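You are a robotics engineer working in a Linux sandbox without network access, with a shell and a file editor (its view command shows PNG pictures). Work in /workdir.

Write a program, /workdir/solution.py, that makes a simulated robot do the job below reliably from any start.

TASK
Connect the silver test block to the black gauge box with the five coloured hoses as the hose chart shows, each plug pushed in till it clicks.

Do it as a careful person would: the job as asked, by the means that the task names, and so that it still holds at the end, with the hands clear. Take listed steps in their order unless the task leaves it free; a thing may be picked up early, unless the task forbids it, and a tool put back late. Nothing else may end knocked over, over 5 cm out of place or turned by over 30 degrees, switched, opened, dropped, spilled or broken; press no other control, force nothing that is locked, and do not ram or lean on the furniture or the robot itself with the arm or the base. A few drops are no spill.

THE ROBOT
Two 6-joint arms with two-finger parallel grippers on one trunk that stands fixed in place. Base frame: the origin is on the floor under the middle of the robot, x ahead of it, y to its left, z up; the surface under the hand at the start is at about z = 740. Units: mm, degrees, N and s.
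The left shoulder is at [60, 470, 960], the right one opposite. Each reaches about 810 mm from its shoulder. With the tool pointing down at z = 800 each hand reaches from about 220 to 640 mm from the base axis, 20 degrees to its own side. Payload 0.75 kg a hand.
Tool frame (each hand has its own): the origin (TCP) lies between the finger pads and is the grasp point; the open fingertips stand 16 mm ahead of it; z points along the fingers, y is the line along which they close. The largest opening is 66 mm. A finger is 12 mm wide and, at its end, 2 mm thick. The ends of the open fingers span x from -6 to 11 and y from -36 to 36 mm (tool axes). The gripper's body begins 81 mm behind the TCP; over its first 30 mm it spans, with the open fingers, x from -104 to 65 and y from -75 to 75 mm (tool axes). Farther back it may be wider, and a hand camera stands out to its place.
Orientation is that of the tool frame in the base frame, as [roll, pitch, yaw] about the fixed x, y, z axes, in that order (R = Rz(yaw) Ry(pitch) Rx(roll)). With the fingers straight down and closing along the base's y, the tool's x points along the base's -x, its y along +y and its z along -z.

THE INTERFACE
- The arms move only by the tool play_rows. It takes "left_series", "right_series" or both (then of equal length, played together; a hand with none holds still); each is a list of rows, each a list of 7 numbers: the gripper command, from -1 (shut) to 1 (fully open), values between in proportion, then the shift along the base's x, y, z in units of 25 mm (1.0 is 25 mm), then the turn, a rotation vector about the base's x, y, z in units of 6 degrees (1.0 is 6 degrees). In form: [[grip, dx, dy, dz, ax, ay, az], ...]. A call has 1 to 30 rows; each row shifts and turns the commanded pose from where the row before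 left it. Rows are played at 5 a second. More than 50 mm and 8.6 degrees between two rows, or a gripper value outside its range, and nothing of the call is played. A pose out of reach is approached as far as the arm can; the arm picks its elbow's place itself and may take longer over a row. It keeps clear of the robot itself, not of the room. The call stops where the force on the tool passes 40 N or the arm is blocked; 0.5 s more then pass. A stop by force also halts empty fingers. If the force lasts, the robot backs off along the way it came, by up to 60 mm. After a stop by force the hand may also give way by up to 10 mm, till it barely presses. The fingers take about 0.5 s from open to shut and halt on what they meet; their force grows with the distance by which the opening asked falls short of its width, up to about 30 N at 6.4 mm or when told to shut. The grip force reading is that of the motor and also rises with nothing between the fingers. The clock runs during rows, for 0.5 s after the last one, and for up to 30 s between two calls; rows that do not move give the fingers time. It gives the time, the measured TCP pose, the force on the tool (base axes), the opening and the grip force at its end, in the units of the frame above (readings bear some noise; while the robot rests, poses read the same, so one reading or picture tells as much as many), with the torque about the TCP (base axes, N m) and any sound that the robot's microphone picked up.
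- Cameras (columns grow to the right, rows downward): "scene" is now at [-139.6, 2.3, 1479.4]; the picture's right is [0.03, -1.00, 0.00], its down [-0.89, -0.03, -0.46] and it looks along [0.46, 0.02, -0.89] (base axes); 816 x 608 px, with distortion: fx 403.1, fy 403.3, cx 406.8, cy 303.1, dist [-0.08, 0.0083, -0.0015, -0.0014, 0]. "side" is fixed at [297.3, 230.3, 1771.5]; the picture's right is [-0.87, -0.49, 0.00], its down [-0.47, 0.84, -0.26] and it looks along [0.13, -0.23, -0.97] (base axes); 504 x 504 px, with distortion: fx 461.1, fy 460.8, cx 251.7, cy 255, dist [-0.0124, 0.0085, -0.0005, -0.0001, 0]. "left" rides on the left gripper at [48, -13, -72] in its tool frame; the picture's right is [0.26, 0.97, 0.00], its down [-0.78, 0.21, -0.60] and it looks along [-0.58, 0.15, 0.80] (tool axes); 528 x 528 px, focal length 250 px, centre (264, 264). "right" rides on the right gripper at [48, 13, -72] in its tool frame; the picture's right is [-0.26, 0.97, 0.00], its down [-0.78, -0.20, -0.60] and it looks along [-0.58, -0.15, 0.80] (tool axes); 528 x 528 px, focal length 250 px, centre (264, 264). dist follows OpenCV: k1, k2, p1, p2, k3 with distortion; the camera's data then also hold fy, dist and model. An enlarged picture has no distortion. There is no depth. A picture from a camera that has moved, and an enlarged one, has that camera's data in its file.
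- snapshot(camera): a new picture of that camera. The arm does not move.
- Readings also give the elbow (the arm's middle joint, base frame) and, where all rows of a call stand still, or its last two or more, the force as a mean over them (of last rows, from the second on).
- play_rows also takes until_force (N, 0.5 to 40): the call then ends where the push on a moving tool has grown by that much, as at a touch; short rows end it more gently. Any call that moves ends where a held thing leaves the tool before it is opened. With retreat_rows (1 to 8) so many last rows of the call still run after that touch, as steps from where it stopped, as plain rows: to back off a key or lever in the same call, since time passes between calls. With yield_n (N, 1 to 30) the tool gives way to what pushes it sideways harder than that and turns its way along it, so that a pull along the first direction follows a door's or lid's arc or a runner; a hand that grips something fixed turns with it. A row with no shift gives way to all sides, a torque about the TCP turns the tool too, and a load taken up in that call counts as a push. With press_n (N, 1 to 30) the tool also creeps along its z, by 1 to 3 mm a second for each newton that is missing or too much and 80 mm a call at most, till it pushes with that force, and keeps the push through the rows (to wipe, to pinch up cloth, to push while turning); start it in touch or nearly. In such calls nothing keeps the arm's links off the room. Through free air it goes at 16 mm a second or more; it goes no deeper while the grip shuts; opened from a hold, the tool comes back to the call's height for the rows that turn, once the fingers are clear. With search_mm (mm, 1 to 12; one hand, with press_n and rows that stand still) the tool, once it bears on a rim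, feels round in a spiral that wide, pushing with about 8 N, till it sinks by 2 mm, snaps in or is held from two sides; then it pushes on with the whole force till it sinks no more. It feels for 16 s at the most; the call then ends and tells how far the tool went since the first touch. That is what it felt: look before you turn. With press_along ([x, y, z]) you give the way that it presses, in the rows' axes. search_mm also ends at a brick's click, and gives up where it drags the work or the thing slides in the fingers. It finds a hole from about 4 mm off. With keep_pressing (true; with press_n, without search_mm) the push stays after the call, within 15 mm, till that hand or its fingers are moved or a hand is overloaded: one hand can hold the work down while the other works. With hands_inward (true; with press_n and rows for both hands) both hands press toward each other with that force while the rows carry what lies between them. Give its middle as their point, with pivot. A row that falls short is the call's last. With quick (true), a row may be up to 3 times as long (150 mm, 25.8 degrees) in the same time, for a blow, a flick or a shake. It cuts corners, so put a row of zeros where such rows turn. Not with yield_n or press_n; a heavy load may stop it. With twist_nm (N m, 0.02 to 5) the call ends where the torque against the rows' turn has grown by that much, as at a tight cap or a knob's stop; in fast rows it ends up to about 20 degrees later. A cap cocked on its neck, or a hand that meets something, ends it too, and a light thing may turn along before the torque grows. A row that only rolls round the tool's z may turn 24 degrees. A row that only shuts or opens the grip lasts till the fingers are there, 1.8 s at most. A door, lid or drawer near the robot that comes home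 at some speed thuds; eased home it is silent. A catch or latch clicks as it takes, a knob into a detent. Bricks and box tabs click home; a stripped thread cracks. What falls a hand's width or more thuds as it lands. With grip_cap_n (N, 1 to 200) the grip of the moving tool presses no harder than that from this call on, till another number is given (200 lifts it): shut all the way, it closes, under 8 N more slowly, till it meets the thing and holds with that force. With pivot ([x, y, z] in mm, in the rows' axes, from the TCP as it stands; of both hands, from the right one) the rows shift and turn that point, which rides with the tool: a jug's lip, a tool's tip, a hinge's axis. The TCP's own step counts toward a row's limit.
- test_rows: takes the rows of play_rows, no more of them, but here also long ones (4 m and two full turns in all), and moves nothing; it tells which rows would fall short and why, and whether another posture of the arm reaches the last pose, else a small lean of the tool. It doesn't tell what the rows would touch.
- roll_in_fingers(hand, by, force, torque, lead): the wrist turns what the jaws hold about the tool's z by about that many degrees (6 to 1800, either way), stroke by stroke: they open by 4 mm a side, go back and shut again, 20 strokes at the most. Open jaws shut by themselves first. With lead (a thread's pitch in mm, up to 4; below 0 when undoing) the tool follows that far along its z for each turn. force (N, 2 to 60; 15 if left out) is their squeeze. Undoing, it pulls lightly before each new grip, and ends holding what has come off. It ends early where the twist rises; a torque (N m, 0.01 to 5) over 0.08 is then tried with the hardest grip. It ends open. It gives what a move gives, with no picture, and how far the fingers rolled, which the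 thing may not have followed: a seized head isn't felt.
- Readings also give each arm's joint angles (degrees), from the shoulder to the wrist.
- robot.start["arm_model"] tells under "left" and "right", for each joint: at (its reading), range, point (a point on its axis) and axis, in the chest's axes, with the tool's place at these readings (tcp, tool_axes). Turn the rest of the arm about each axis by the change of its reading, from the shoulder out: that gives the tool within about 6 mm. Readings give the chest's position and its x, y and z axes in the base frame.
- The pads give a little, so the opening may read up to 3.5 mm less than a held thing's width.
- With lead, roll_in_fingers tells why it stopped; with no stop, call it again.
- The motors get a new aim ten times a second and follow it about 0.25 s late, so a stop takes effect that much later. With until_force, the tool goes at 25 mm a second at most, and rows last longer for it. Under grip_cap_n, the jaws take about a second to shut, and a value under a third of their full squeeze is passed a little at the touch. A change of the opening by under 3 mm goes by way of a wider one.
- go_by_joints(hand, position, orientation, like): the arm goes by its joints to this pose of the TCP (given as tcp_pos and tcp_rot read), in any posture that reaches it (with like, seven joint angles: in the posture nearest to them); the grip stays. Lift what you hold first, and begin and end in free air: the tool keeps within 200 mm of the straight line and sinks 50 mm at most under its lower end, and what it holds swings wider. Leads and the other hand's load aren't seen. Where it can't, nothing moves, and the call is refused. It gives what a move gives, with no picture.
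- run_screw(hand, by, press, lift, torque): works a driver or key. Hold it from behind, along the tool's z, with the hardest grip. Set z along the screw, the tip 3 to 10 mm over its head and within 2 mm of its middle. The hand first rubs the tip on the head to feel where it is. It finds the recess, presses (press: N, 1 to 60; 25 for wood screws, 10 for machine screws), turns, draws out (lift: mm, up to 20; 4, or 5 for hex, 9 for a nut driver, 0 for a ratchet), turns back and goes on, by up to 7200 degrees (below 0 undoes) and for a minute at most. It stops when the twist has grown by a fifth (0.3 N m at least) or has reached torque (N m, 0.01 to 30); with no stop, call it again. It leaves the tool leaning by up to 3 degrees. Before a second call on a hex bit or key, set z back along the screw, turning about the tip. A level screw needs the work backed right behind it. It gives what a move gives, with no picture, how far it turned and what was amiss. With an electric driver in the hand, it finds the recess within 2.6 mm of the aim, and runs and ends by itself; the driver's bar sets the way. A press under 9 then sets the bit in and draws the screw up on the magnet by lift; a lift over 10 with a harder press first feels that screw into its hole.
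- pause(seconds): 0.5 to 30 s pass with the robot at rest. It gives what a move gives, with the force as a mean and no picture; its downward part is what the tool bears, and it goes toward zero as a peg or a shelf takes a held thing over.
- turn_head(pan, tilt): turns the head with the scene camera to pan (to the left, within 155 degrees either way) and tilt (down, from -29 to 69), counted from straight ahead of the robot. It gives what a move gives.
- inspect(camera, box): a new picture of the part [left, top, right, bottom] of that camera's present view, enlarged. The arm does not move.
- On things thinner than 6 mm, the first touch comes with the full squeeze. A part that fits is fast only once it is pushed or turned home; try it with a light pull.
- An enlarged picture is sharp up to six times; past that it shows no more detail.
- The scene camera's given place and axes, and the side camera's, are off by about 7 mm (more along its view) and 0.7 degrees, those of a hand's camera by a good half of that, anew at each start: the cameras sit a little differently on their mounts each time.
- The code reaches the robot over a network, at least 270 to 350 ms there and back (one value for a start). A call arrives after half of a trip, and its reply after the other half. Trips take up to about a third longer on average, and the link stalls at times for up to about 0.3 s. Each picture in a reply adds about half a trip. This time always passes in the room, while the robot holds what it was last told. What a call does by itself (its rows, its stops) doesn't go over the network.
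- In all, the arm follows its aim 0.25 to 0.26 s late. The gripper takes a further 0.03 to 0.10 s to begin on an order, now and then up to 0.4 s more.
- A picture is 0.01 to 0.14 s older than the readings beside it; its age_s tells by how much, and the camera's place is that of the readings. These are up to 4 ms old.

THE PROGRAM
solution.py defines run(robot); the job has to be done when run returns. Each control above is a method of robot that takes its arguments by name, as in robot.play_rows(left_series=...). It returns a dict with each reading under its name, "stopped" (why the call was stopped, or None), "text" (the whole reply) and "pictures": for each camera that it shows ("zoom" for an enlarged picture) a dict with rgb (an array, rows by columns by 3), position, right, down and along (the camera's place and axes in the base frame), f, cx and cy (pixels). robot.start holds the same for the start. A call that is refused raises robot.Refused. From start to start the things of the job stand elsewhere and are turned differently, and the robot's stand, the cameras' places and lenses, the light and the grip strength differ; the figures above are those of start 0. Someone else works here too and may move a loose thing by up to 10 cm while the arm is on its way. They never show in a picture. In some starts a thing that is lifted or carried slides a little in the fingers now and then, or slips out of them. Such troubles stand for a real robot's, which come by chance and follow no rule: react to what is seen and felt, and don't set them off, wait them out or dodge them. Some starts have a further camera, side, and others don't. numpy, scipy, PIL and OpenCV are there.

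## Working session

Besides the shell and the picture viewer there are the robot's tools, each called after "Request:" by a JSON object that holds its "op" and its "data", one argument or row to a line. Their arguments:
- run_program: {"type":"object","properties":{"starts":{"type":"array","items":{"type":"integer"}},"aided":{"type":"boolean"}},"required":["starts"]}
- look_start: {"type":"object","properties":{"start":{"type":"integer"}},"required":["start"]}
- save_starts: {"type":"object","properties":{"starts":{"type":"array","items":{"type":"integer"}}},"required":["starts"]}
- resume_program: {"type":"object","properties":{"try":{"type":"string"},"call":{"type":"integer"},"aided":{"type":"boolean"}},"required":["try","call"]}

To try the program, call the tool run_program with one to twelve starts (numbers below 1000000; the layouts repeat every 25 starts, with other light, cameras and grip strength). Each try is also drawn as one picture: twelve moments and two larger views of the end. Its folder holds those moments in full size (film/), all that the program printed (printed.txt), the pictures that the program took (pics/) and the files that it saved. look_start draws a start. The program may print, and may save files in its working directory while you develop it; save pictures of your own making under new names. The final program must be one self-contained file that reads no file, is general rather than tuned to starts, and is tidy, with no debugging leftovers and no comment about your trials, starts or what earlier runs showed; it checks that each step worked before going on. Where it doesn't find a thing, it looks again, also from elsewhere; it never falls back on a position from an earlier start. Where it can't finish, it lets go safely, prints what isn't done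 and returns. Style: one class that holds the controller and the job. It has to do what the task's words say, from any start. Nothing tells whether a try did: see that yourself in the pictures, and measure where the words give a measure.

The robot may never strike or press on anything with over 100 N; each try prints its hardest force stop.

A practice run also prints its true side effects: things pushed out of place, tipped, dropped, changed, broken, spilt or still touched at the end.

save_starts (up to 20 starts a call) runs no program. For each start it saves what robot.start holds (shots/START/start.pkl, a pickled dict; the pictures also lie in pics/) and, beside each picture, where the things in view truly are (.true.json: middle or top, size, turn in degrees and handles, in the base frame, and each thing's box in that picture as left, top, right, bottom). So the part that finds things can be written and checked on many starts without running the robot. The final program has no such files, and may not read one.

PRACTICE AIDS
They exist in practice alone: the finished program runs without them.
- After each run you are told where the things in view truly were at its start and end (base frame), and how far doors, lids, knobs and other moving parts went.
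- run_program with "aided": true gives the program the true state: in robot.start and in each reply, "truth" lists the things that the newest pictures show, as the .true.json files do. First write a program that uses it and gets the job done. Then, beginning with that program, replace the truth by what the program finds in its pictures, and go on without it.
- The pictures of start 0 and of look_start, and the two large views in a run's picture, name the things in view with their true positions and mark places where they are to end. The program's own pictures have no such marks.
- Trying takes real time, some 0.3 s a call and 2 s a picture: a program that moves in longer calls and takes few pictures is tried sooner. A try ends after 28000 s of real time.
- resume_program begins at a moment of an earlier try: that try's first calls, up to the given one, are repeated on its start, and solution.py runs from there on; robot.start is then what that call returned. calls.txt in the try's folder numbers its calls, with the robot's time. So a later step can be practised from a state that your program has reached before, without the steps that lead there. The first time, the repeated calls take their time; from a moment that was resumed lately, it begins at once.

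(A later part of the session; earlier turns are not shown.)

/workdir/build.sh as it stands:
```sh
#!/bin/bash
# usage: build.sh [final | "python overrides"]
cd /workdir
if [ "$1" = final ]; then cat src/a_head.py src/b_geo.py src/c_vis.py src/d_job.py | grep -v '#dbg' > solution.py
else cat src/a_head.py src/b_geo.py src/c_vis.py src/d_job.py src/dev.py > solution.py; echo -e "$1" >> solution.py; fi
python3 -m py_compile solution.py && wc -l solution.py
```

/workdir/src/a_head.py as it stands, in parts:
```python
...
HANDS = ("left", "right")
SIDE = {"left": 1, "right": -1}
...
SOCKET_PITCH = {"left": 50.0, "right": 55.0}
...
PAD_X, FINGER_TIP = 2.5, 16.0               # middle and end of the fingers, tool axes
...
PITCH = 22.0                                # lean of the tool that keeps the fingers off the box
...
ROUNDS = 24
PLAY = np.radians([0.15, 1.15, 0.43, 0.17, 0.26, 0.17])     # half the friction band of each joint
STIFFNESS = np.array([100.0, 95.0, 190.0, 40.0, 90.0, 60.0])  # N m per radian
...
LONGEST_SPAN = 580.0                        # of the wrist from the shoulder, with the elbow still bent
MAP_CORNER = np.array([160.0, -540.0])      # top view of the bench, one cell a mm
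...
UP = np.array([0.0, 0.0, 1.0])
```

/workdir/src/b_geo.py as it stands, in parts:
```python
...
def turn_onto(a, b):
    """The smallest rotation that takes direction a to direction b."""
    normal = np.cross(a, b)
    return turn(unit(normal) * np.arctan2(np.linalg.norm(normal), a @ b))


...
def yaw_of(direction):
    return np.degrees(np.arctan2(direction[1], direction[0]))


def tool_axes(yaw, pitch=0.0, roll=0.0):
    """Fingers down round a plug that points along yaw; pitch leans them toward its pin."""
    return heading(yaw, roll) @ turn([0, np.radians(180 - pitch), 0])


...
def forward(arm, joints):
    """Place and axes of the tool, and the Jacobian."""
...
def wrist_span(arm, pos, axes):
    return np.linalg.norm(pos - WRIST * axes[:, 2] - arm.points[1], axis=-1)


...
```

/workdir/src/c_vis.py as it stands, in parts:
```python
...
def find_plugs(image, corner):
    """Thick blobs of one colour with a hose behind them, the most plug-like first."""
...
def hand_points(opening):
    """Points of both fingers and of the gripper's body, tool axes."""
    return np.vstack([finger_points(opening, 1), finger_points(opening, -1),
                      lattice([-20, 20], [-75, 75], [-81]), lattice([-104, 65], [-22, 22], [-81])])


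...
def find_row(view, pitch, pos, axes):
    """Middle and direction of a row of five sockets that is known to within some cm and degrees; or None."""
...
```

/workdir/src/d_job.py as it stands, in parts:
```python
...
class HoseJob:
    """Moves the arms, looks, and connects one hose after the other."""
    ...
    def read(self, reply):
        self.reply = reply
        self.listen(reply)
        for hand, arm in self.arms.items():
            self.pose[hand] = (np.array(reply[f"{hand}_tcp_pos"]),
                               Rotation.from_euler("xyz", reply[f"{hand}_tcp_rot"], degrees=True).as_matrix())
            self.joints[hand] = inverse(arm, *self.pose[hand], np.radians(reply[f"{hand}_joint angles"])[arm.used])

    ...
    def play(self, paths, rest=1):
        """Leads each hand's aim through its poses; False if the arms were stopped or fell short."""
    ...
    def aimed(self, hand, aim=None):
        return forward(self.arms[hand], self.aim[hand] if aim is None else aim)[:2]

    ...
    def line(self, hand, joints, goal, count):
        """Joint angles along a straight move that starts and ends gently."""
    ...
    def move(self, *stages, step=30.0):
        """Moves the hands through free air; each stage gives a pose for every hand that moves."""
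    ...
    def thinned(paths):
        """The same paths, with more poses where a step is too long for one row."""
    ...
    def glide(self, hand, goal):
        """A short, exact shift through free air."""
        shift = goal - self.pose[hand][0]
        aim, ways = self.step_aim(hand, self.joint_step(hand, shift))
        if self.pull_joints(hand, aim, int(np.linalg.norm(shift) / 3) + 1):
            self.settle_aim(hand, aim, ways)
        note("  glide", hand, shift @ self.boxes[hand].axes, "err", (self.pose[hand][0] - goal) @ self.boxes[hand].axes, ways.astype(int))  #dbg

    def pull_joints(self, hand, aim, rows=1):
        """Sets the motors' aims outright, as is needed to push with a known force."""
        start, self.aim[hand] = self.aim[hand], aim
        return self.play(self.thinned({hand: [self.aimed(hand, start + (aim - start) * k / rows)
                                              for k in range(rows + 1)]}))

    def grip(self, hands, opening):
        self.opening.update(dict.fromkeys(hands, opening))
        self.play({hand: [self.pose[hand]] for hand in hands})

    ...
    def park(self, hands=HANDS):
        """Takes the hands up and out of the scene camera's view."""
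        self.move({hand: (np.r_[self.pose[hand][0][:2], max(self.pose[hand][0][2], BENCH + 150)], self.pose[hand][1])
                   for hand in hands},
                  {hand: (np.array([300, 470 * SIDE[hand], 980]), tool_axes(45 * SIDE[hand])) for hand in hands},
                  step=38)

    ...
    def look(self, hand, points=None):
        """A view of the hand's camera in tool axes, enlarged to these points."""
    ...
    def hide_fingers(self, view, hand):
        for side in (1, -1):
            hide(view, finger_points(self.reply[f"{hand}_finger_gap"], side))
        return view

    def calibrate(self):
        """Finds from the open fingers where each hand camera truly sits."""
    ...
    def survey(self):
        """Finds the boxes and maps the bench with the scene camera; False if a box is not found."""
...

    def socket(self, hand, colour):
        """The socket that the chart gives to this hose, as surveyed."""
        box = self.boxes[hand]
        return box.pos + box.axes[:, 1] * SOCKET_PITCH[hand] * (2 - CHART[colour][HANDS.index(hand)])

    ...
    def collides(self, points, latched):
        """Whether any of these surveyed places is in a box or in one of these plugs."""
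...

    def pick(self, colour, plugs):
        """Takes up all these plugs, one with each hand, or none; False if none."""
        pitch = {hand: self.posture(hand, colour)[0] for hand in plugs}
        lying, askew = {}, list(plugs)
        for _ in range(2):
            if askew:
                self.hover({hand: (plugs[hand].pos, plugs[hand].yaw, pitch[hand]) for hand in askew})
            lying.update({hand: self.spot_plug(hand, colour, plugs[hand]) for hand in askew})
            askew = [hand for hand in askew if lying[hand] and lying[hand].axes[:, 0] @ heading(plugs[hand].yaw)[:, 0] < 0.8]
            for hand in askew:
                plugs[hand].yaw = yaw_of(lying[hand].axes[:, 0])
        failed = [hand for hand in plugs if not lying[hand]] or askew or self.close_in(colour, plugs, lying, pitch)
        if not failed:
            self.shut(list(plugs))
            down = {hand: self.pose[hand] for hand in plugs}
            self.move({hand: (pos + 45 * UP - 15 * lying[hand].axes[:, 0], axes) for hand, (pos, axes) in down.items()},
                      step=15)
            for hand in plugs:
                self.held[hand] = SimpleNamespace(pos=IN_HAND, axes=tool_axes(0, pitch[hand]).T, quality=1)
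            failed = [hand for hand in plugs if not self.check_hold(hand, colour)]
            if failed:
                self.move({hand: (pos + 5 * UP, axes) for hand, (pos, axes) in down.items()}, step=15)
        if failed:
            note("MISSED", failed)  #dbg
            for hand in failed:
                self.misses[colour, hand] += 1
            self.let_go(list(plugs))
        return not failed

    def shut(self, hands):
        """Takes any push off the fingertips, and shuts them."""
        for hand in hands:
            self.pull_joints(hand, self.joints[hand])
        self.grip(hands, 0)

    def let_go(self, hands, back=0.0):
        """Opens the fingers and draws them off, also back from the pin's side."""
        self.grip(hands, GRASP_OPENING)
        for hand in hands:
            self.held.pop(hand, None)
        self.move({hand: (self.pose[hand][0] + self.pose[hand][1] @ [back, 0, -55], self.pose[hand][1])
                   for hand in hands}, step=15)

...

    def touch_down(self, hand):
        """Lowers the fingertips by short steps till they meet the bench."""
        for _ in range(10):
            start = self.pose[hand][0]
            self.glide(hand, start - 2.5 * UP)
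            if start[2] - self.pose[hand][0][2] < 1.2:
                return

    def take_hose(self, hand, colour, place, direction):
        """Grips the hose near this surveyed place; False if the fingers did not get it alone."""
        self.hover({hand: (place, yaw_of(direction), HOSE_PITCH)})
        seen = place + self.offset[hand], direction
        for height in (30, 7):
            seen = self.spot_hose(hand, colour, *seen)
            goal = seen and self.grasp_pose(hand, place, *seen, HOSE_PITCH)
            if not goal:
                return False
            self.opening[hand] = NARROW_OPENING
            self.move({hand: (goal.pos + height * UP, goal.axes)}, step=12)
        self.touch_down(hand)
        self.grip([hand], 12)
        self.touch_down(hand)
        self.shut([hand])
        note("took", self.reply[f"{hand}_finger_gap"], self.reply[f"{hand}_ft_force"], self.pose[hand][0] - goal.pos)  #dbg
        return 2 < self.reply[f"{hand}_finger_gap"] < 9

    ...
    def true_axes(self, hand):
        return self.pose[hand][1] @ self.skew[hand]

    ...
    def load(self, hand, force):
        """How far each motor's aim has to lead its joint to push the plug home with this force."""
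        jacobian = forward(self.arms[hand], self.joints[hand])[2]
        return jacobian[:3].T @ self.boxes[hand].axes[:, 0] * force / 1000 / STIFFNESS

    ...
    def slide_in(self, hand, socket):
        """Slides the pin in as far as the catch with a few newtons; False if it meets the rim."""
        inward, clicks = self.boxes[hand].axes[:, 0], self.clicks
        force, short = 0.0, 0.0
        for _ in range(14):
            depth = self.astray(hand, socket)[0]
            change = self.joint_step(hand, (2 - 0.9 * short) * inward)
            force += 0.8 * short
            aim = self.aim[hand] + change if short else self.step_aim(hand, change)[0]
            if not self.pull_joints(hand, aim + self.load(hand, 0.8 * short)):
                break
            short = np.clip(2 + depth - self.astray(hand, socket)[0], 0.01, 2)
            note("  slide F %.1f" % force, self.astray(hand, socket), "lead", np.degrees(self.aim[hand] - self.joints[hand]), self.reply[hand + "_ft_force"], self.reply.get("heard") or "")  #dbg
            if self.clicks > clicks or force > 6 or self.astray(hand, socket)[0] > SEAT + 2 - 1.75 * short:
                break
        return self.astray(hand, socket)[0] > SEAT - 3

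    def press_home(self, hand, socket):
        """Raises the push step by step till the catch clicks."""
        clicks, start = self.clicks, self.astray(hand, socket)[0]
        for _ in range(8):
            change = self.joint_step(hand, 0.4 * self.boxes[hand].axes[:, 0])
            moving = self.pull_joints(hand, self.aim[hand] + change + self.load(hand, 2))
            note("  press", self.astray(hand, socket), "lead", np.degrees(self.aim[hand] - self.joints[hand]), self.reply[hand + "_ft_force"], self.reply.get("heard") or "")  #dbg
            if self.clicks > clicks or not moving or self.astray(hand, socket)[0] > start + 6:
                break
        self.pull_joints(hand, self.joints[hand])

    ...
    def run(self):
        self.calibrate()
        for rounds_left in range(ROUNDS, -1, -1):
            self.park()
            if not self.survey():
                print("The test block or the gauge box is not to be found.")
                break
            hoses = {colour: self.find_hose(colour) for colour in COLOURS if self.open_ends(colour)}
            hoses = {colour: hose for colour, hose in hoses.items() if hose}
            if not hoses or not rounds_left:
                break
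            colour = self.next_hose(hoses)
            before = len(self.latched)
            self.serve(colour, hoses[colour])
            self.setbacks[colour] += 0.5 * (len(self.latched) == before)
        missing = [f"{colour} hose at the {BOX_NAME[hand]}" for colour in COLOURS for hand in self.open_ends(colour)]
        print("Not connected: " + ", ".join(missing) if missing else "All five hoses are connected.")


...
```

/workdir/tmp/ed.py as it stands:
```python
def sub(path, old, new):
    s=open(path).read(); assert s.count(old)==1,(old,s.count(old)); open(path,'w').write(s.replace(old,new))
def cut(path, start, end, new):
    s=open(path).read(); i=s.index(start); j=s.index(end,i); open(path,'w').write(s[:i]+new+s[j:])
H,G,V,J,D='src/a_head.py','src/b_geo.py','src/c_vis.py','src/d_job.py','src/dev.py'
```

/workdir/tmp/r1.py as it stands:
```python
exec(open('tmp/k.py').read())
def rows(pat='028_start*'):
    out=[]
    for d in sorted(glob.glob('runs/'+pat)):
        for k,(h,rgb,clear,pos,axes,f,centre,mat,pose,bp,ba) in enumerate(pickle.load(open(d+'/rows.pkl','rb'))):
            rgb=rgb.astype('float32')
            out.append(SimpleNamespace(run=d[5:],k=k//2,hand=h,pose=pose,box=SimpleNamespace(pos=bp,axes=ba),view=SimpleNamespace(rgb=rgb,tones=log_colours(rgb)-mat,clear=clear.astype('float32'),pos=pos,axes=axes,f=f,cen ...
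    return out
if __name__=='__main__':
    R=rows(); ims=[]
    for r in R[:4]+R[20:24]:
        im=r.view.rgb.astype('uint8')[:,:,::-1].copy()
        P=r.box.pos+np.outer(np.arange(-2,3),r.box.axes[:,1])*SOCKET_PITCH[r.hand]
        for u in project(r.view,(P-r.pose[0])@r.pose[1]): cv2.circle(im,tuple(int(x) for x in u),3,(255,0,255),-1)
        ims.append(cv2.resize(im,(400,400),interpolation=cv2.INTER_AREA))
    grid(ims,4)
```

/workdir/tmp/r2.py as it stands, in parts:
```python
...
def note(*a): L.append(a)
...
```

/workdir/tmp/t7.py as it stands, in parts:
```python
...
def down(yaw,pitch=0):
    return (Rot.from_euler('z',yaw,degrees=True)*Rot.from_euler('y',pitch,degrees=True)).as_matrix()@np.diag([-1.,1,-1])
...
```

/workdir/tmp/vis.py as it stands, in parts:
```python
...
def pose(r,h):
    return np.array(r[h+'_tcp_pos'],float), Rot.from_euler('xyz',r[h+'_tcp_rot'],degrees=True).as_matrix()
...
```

```bash
cd /workdir && python3 tmp/bx.py 027 | cut -c1-330; python3 - <<'E'
import cv2,numpy as np
ims=[cv2.resize(cv2.imread(f'shots/{s}/pics/000_scene.png')[90:320,200:660],None,fx=1.7,fy=1.7,interpolation=cv2.INTER_CUBIC) for s in (19,)]
import os
p='shots/19/pics/000_side.png'
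if os.path.exists(p): ims.append(cv2.resize(cv2.imread(p),(391*2,391*2))[200:591])
cv2.imwrite('tmp/a.png',np.hstack([i[:391] for i in ims]))
E
```

```text
left blue 13 +1 F9 0mm+0 | 14 +1 F5 0mm+0 | 15 +1 F5 0mm+0 | 16 +1 F8 0mm+0 | 17 +1 F5 0mm+0 | 18 +1 F5 0mm+0 | 20 +1 F6 0mm+0 | 21 +1 F9 0mm+0 | 22 +1 F4 0mm+0 | 23 +1 F6 0mm+0
left green 13 +1 F5 0mm+0 | 14 +1 F6 0mm+0 | 15 +1 F8 0mm+0 | 16 +1 F6 0mm+0 | 17 +1 F5 0mm+0 | 20 +1 F7 0mm+0 | 21 +1 F6 0mm+0 | 22 +1 F5 0mm+0 | 23 +1 F5 0mm+0
left red 12 +1 F6 0mm+0 | 13 +1 F6 0mm+0 | 14 +1 F7 0mm+0 | 15 +1 F6 0mm+0 | 16 +1 F5 0mm+0 | 17 +1 F6 0mm+0 | 18 +1 F8 0mm+0 | 20 +1 F6 0mm+0 | 21 +1 F6 0mm+0 | 22 +1 F4 0mm+0 | 24 +1 F7 0mm+0
left yellow 12X +1 F6 0mm+0 | 12X +1 F7 0mm+0 | 12X +1 F7 0mm+0 | 12X +1 F7 0mm+0 | 12X +1 F6 0mm+0 | 12X +1 F6 0mm+0 | 12X +1 F7 0mm+0 | 12X +1 F6 0mm+0 | 12X +1 F6 0mm+0 | 12X +1 F6 0mm+0 | 12X +1 F6 0mm+0 | 12X +1 F7 1mm+0 | 12X +1 F6 0mm+1 | 12X +1 F6 0mm+0 | 12X +1 F7 0mm+0 | 12X +1 F7 0mm+0 | 12X +1 F6 0mm+0 | 12X +1 F6 0m
left white 12 +1 F9 0mm+0 | 13 +1 F8 0mm+0 | 14 +1 F6 0mm+0 | 15 +1 F7 0mm+0 | 16 +1 F5 0mm+0 | 18 +1 F7 0mm+0 | 20 +1 F7 0mm+0 | 21 +1 F5 0mm+0 | 22 +1 F7 0mm+0 | 23 +1 F6 0mm+0 | 24 +1 F5 0mm+0
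right blue 13 +1 F7 0mm+0 | 14 +1 F7 0mm+0 | 15 +1 F5 0mm+0 | 16 +1 F6 0mm+0 | 17 +1 F5 0mm+0 | 18 +1 F7 0mm+0 | 20 +1 F6 0mm+0 | 21 +1 F6 0mm+0 | 22 +1 F5 0mm+0 | 23 +1 F10 2mm+0
right green 13 +1 F6 0mm+0 | 14 +1 F7 0mm+0 | 15 +1 F7 0mm+0 | 16 +1 F6 0mm+0 | 17 +1 F6 0mm+0 | 20 +1 F5 0mm+0 | 21 +1 F7 0mm+0 | 22 +1 F5 0mm+0 | 23 +1 F5 0mm+0
right red 12 +1 F8 0mm+0 | 13 +1 F7 0mm+0 | 14 +1 F6 0mm+0 | 15 +1 F6 0mm+0 | 16 +1 F7 0mm+0 | 17 +1 F5 0mm+0 | 18 +1 F6 0mm+0 | 20 +1 F4 0mm+0 | 21 +1 F7 0mm+0 | 22 +1 F6 0mm+0 | 24 +1 F7 0mm+0
right yellow 17 +1 F6 0mm+0 | 22 +1 F7 0mm+0 | 24 +1 F4 0mm+0
right white 12 +1 F6 1mm+0 | 13 +1 F7 0mm+0 | 14 +1 F8 0mm+0 | 15 +1 F5 0mm+0 | 16 +1 F5 0mm+0 | 18 +1 F8 0mm+0 | 20 +1 F7 0mm+0 | 21 +1 F4 0mm+0 | 22 +1 F5 0mm+0 | 23 +1 F7 0mm+0 | 24 +1 F6 1mm+0
```

View /workdir/tmp/a.png

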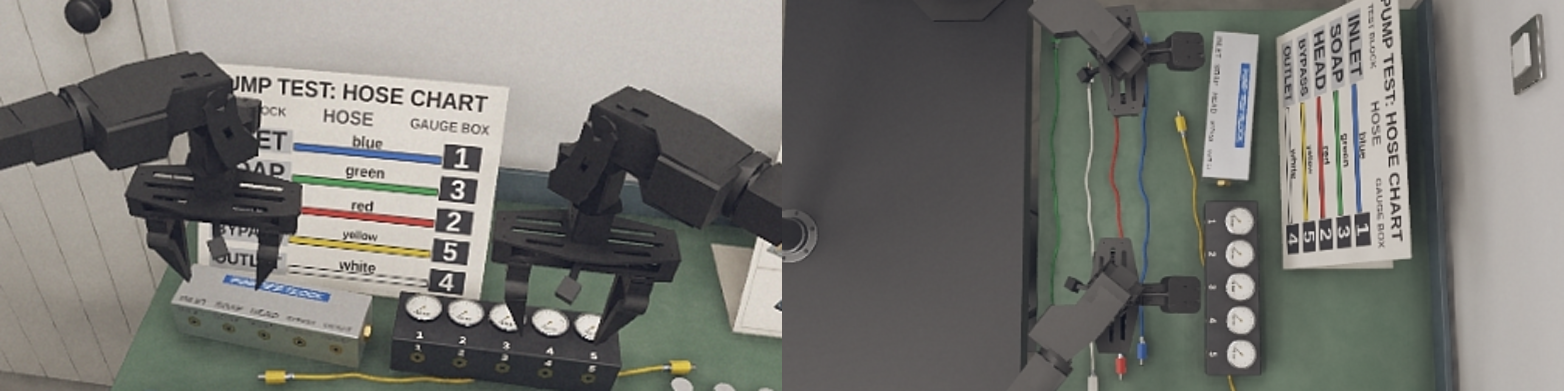

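```bash
cd /workdir
python3 - <<'E'
exec(open('tmp/ed.py').read())
cut(J,'    def pull_joints(','    def grip(','''    def pull_joints(self, aims, rows=1):
        """Sets the motors' aims outright, as is needed to push with a known force."""
        paths = {hand: [self.aimed(hand, step) for step in np.linspace(self.aim[hand], aim, rows + 1)]
                 for hand, aim in aims.items()}
        self.aim.update(aims)
        return self.play(self.thinned(paths))

    def relax(self, hands):
        self.pull_joints({hand: self.joints[hand] for hand in hands})

    def touch(self, hand, way, most):
        """Moves the fingertips by short steps till they meet something; False if they do not."""
        for _ in range(int(most / 2.5)):
            start = self.pose[hand][0]
            self.glide(hand, start + 2.5 * way)
            if (self.pose[hand][0] - start) @ way < 1.2:
                return True
        return False

''')
sub(J,'self.pull_joints(hand, aim, int(np.linalg.norm(shift) / 3) + 1)','self.pull_joints({hand: aim}, int(np.linalg.norm(shift) / 3) + 1)')
sub(J,'self.pull_joints(hand, aim + self.load(hand, 0.8 * short))','self.pull_joints({hand: aim + self.load(hand, 0.8 * short)})')
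sub(J,'self.pull_joints(hand, self.aim[hand] + change + self.load(hand, 2))','self.pull_joints({hand: self.aim[hand] + change + self.load(hand, 2)})')
sub(J,'''                break
        self.pull_joints(hand, self.joints[hand])
''','''                break
''')
sub(J,'''                self.pull_joints(hand, self.joints[hand])
                note("RESULT"''','''                self.relax([hand])
                note("RESULT"''')
cut(J,'    def shut(','    def let_go(','')
sub(J,'''            self.shut(list(plugs))
''','''            self.relax(plugs)
            self.grip(plugs, 0)
''')
cut(J,'    def touch_down(','    def take_hose(','')
sub(J,'''        self.touch_down(hand)
        self.grip([hand], 12)
        self.touch_down(hand)
        self.shut([hand])
''','''        for opening in (12, 0):
            self.touch(hand, -UP, 25)
            self.relax([hand])
            self.grip([hand], opening)
''')
sub(J,'''    def socket(self, hand, colour):''','''    def sight_sockets(self):
        """Relates each hand's readings to the survey, by the row of sockets that it serves."""
        hands = list(HANDS)
        for back, height in ((40, 95), (10, 110), (70, 100)):
            if hands:
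                self.move({hand: (box.pos + box.axes @ [-back, 0, height], tool_axes(yaw_of(box.axes[:, 0]), PITCH))
                           for hand, box in self.boxes.items() if hand in hands})
            for hand in list(hands):
                view, box = self.hide_fingers(self.look(hand), hand), self.boxes[hand]
                pos, axes = self.pose[hand]
                row = find_row(view, SOCKET_PITCH[hand], (box.pos - pos) @ axes, axes.T @ box.axes)
                if row:
                    self.skew[hand] = turn_onto(row[1], box.axes[:, 1] @ axes)
                    self.offset[hand] = pos + self.true_axes(hand) @ row[0] - box.pos
                    note("offset", hand, self.offset[hand])  #dbg
                    hands.remove(hand)

    def socket(self, hand, colour):''')
sub(J,'''            if not hoses or not rounds_left:
                break
''','''            if not hoses or not rounds_left:
                break
            if rounds_left == ROUNDS:
                self.sight_sockets()
''')
sub(J,'def pick(self, colour, plugs):','def pick(self, colour, plugs, lift=45.0):')
sub(J,'''{hand: (pos + 45 * UP - 15 * lying[hand].axes[:, 0], axes) for hand, (pos, axes) in down.items()},
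                      step=15)''','''{hand: (pos + lift * (UP - lying[hand].axes[:, 0] / 3), axes)
                       for hand, (pos, axes) in down.items()}, step=15)''')
E
cat > tmp/exp2.py <<'E'
def tell(self):
    for th in self.reply.get('truth') or []:
        if 'gauge' in th['name'] or 'yellow test plug' in th['name']: note('   TRUE', th['name'], th['centre'], th['yaw'], th['tilt'])
def haul(self, tracks):
    lead = {h: self.aim[h] - self.joints[h] for h in tracks}
    for step in zip(*tracks.values()):
        goals = dict(zip(tracks, step))
        ok = self.pull_joints({h: goals[h] + lead[h] for h in tracks}, 2)
        for h in tracks:
            lead[h] = lead[h] + 0.6 * (goals[h] - self.joints[h])
            Jm = forward(self.arms[h], self.joints[h])[2]
            d = self.aim[h] - self.joints[h]; d = d - np.clip(d, -PLAY, PLAY)
            F = np.linalg.lstsq(Jm[:3].T, d * STIFFNESS * 1000, rcond=None)[0]
            note('  haul', h, self.pose[h][0].round(0), 'lag', (self.aimed(h, goals[h])[0] - self.pose[h][0]).round(0), 'Fest', F.round(0), 'F', self.reply[h + '_ft_force'], self.reply[h + '_finger_gap'])
        if not ok: return False
    return True
def brace(self, hand, box, end):
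    inward = box.axes[:, 0]; arm = self.arms[hand]
    for along in end * np.arange(125, -60, -10):
        tip = box.pos + box.axes @ [-8, along, 8]
        yaw = yaw_of(inward) + np.clip(yaw_of(tip - arm.points[1]) - yaw_of(inward), -55, 55)
        for pitch in range(30, 61, 5):
            axes = tool_axes(yaw, pitch); pos = tip - FINGER_TIP * axes[:, 2]
            if wrist_span(arm, pos + self.offset[hand] + 8 * inward, axes) < LONGEST_SPAN - 5 and not self.collides(pos + hand_points(0) @ axes.T, ()):
                note('BRACE', hand, along, yaw, pitch)
                self.opening[hand] = 0; pos = pos + self.offset[hand]
                self.move({hand: (pos - 90 * axes[:, 2] - 30 * inward, axes)}, {hand: (pos - 14 * inward, axes)}, step=20)
                return self.touch(hand, inward, 50)
def _run(self):
    self.calibrate(); self.park(); self.survey(); self.sight_sockets()
    box = self.boxes['right']; P = find_plugs(self.bench.maps['yellow'], MAP_CORNER)
    note([(p.pos, p.yaw, p.score) for p in P[:4]])
    plugs = {}
    for p in P[:2]:
        h = 'left' if (p.pos - box.pos) @ box.axes[:, 1] > 0 else 'right'
        if np.sin(np.radians(p.yaw)) * SIDE[h] < 0: p.yaw += 180
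        plugs[h] = p
    depth = (plugs['right'].pos - box.pos) @ box.axes[:, 0]
    note('depth', depth)
    if depth > 110:
        self.pick('yellow', plugs, 15); tell(self)
        now = dict(self.pose)
        corner = box.pos + box.axes @ [90, 145, -36]
        W = lambda v, h: corner + box.axes @ v + self.offset[h]
        for l, r, ly, ry in (([-70, 110, 140], [30, -230, 150], 60, -80), ([-30, 60, 190], [25, -130, 195], 45, -60), ([-10, 70, 200], [25, -60, 220], 45, -45), ([0, 110, 200], [25, -40, 250], 45, -45), ([0, 130, 230], [25, -30, 290], 45, -45)):
            G = {'left': (W(l, 'left'), tool_axes(ly, 10)), 'right': (W(r, 'right'), tool_axes(ry, 10))}
            n = 8 if l[0] == -70 else 4
            ok = haul(self, {h: self.line(h, self.joints[h], G[h], n) for h in HANDS})
            self.reply = dict(self.reply, truth=self.robot.snapshot(camera='scene').get('truth')); tell(self)
            if not ok: break
        self.relax(HANDS)
    else:
        self.move({'left': (np.array([300, 250, 950.]), tool_axes(0, 20))})
        self.pick('yellow', {'right': plugs['right']}, 15); tell(self)
        note('touch', brace(self, 'left', box, -1))
        hold = self.joints['left']
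        for v in ([-10, -200, -5], [-90, -195, 5], [-170, -170, 20], [-210, -100, 30]):
            goal = box.pos + box.axes @ v + self.offset['right'], tool_axes(-115, 10)
            tr = self.line('right', self.joints['right'], goal, 6)
            ok = haul(self, {'right': tr, 'left': [hold] * len(tr)})
            self.reply = dict(self.reply, truth=self.robot.snapshot(camera='scene').get('truth')); tell(self)
            if not ok: break
        self.relax(HANDS)
        self.move({'left': (self.pose['left'][0] - 80 * self.pose['left'][1][:, 2] - [20, 0, 0], self.pose['left'][1])})
        self.let_go(['right']); self.park(); self.survey()
HoseJob.run = _run
E
./build.sh "$(cat tmp/exp2.py)"
```

```text
1504 solution.py
```

Request:
{"op": "run_program", "data": {
  "starts": [4,8,19],
  "aided": true
}}

```text
start 4: the program ran to its end; ended at 20 s after 11 calls; force stops 0; side effects: none; picture: runs/029_start4/film.png
truly, at the start (base frame, mm): blue test hose middle [426.0, 91.0, 745.0]; blue test plug middle [413.0, 363.0, 747.0], turned 0.0 degrees; blue test plug middle [426.0, -182.0, 748.0], turned 176.0 degrees; green test hose middle [296.0, 62.0, 743.0]; green test plug middle [283.0, 336.0, 749.0], turned 173.0 degrees; green test plug middle [308.0, -212.0, 749.0], turned 3.0 degrees; red test hose middle [459.0, 108.0, 743.0]; red test plug middle [493.0, 376.0, 749.0], turned -175.0 degrees; red test plug middle [374.0, -152.0, 749.0], turned 158.0 degrees; yellow test hose middle [578.0, 41.0, 743.0]; yellow test plug middle [512.0, 307.0, 749.0], turned 14.0 degrees; yellow test plug middle [645.0, -225.0, 749.0], turned -166.0 degrees; white test hose middle [332.0, 133.0, 743.0]; white test plug middle [343.0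, 407.0, 749.0], turned 168.0 degrees; white test plug middle [321.0, -141.0, 749.0], turned -1.0 degrees; silver test block middle [623.0, 267.0, 773.0], turned -88.0 degrees
truly, at the end (base frame, mm): blue test hose middle [426.0, 91.0, 745.0]; blue test plug middle [413.0, 363.0, 747.0], turned 0.0 degrees; blue test plug middle [426.0, -182.0, 748.0], turned 176.0 degrees; green test hose middle [296.0, 62.0, 743.0]; green test plug middle [283.0, 336.0, 749.0], turned 173.0 degrees; green test plug middle [308.0, -212.0, 749.0], turned 3.0 degrees; red test hose middle [459.0, 108.0, 743.0]; red test plug middle [493.0, 376.0, 749.0], turned -175.0 degrees; red test plug middle [374.0, -152.0, 749.0], turned 158.0 degrees; yellow test hose middle [578.0, 41.0, 743.0]; yellow test plug middle [512.0, 307.0, 749.0], turned 14.0 degrees; yellow test plug middle [645.0, -225.0, 749.0], turned -166.0 degrees; white test hose middle [332.0, 133.0, 743.0]; white test plug middle [343.0, 407.0, 749.0], turned 168.0 degrees; white test plug middle [321.0, -141.0, 749.0], turned -1.0 degrees; silver test block middle [623.0, 267.0, 773.0], turned -88.0 degrees
Traceback (most recent call last):
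  File "solution.py", line 1433, in run
    job.__init__(_Robot(robot)); job.run()
                                 ~~~~~~~^^
  File "solution.py", line 1476, in _run
    depth = (plugs['right'].pos - box.pos) @ box.axes[:, 0]
             ~~~~~^^^^^^^^^
KeyError: 'right'

start 8: the program ran to its end; ended at 89 s after 53 calls; force stops 0; side effects: none; picture: runs/029_start8/film.png
truly, at the start (base frame, mm): blue test hose middle [371.0, 84.0, 743.0]; blue test plug middle [370.0, 358.0, 749.0], turned 1.0 degrees; blue test plug middle [372.0, -190.0, 749.0], turned 2.0 degrees; green test hose middle [233.0, 57.0, 743.0]; green test plug middle [223.0, 331.0, 749.0], turned 173.0 degrees; green test plug middle [243.0, -217.0, 749.0], turned 3.0 degrees; red test hose middle [327.0, 54.0, 743.0]; red test plug middle [327.0, 328.0, 749.0], turned 5.0 degrees; red test plug middle [326.0, -220.0, 749.0], turned 1.0 degrees; yellow test hose middle [528.0, -23.0, 743.0]; yellow test plug middle [471.0, 245.0, 749.0], turned 13.0 degrees; yellow test plug middle [584.0, -291.0, 749.0], turned 70.0 degrees; white test hose middle [286.0, 85.0, 743.0]; white test plug middle [295.0, 358.0, 749.0], turned 169.0 degrees; white test plug middle [277.0, -189.0, 749.0], turned -1.0 degrees; black gauge box middle [529.0, -81.0, 778.0], turned -84.0 degrees
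truly, at the end (base frame, mm): blue test hose middle [371.0, 84.0, 743.0]; blue test plug middle [370.0, 358.0, 749.0], turned 1.0 degrees; blue test plug middle [372.0, -190.0, 749.0], turned 2.0 degrees; green test hose middle [233.0, 57.0, 743.0]; green test plug middle [223.0, 331.0, 749.0], turned 173.0 degrees; green test plug middle [243.0, -217.0, 749.0], turned 3.0 degrees; red test hose middle [327.0, 54.0, 743.0]; red test plug middle [327.0, 328.0, 749.0], turned 5.0 degrees; red test plug middle [326.0, -220.0, 749.0], turned 1.0 degrees; yellow test hose middle [528.0, -23.0, 743.0]; yellow test plug middle [471.0, 245.0, 749.0], turned 13.0 degrees; yellow test plug middle [584.0, -291.0, 749.0], turned 65.0 degrees; white test hose middle [286.0, 85.0, 743.0]; white test plug middle [295.0, 358.0, 749.0], turned 169.0 degrees; white test plug middle [277.0, -189.0, 749.0], turned -1.0 degrees; blue check valve middle [310.0, -441.0, 755.0], turned 130.0 degrees

start 19: the program ran to its end; ended at 101 s after 59 calls; force stops 0; side effects: ph plug3 was pushed out of place; picture: runs/029_start19/film.png
truly, at the start (base frame, mm): blue test hose middle [374.0, 78.0, 743.0]; blue test plug middle [378.0, 352.0, 749.0], turned 0.0 degrees; blue test plug middle [370.0, -196.0, 749.0], turned 1.0 degrees; green test hose middle [215.0, 97.0, 743.0]; green test plug middle [214.0, 371.0, 749.0], turned 171.0 degrees; green test plug middle [216.0, -177.0, 749.0], turned 1.0 degrees; red test hose middle [327.0, 54.0, 743.0]; red test plug middle [321.0, 328.0, 749.0], turned 6.0 degrees; red test plug middle [334.0, -220.0, 749.0], turned 2.0 degrees; yellow test hose middle [491.0, -64.0, 743.0]; yellow test plug middle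 [440.0, 205.0, 749.0], turned -170.0 degrees; yellow test plug middle [543.0, -333.0, 749.0], turned 11.0 degrees; white test hose middle [280.0, 23.0, 743.0]; white test plug middle [275.0, 297.0, 749.0], turned 172.0 degrees; white test plug middle [286.0, -251.0, 749.0], turned 2.0 degrees; silver test block middle [526.0, 225.0, 773.0], turned -95.0 degrees
truly, at the end (base frame, mm): blue test hose middle [374.0, 78.0, 743.0]; blue test plug middle [378.0, 352.0, 749.0], turned 0.0 degrees; blue test plug middle [370.0, -196.0, 749.0], turned 2.0 degrees; green test hose middle [215.0, 97.0, 743.0]; green test plug middle [214.0, 371.0, 749.0], turned 171.0 degrees; green test plug middle [216.0, -177.0, 749.0], turned 1.0 degrees; red test hose middle [327.0, 54.0, 743.0]; red test plug middle [321.0, 328.0, 749.0], turned 6.0 degrees; red test plug middle [334.0, -220.0, 749.0], turned 2.0 degrees; yellow test hose middle [462.0, -59.0, 744.0]; yellow test plug middle [440.0, 205.0, 749.0], turned 11.0 degrees; yellow test plug middle [362.0, -278.0, 751.0], turned -138.0 degrees; white test hose middle [280.0, 23.0, 743.0]; white test plug middle [275.0, 297.0, 749.0], turned 172.0 degrees; white test plug middle [286.0, -251.0, 749.0], turned 2.0 degrees; blue check valve middle [310.0, -441.0, 755.0], turned 130.0 degrees
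```

```bash
cd /workdir; ls; ls src tmp | head -100; wc -l src/*.py; cat build.sh
```

```text
__pycache__
build.sh
pics
runs
shots
solution.py
src
start0
tmp
src:
a_head.py
b_geo.py
c_vis.py
d_job.py
dev.py

tmp:
a.png
a0.txt
a1.txt
an1.py
an2.py
an3.py
an4.py
an5.py
an6.py
an7.py
b.png
base.py
base2.py
base3.py
bh.txt
bx.py
c_vis_a.py
cmd.py
col.py
dist.py
ed.py
exp1.py
exp2.py
f1.pkl
f1.py
f2.py
f3.py
f4.py
f5.py
f6.py
fr.py
g1.py
g2.py
g3.py
g4.py
geo.py
k.py
k1.py
k2.py
k3.py
k4.py
k4_0.pkl
k4_1.pkl
k5.py
k6.py
k6_0.pkl
k6_1.pkl
k7.py
k8.py
k8_0.pkl
k8_1.pkl
kin.py
l.txt
lay.py
lg.py
load.py
m.py
m0.png
m18.png
m9.png
mont.py
o.py
o0.txt
o1.txt
oo.sh
r1.py
r2.py
reach.py
s.py
s1.py
sc
src_v1
src_v2
src_v3
src_v4
src_v5
sv.py
sv1.py
sv2.py
sv3.py
sv4.py
sv5.py
sv6.py
t1.py
t2.py
t3.py
t4.py
t5.py
t6.py
t7.py
tr.py
   54 src/a_head.py
  113 src/b_geo.py
  435 src/c_vis.py
  794 src/d_job.py
   42 src/dev.py
 1438 total
#!/bin/bash
# usage: build.sh [final | "python overrides"]
cd /workdir
if [ "$1" = final ]; then cat src/a_head.py src/b_geo.py src/c_vis.py src/d_job.py | grep -v '#dbg' > solution.py
else cat src/a_head.py src/b_geo.py src/c_vis.py src/d_job.py src/dev.py > solution.py; echo -e "$1" >> solution.py; fi
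python3 -m py_compile solution.py && wc -l solution.py
```

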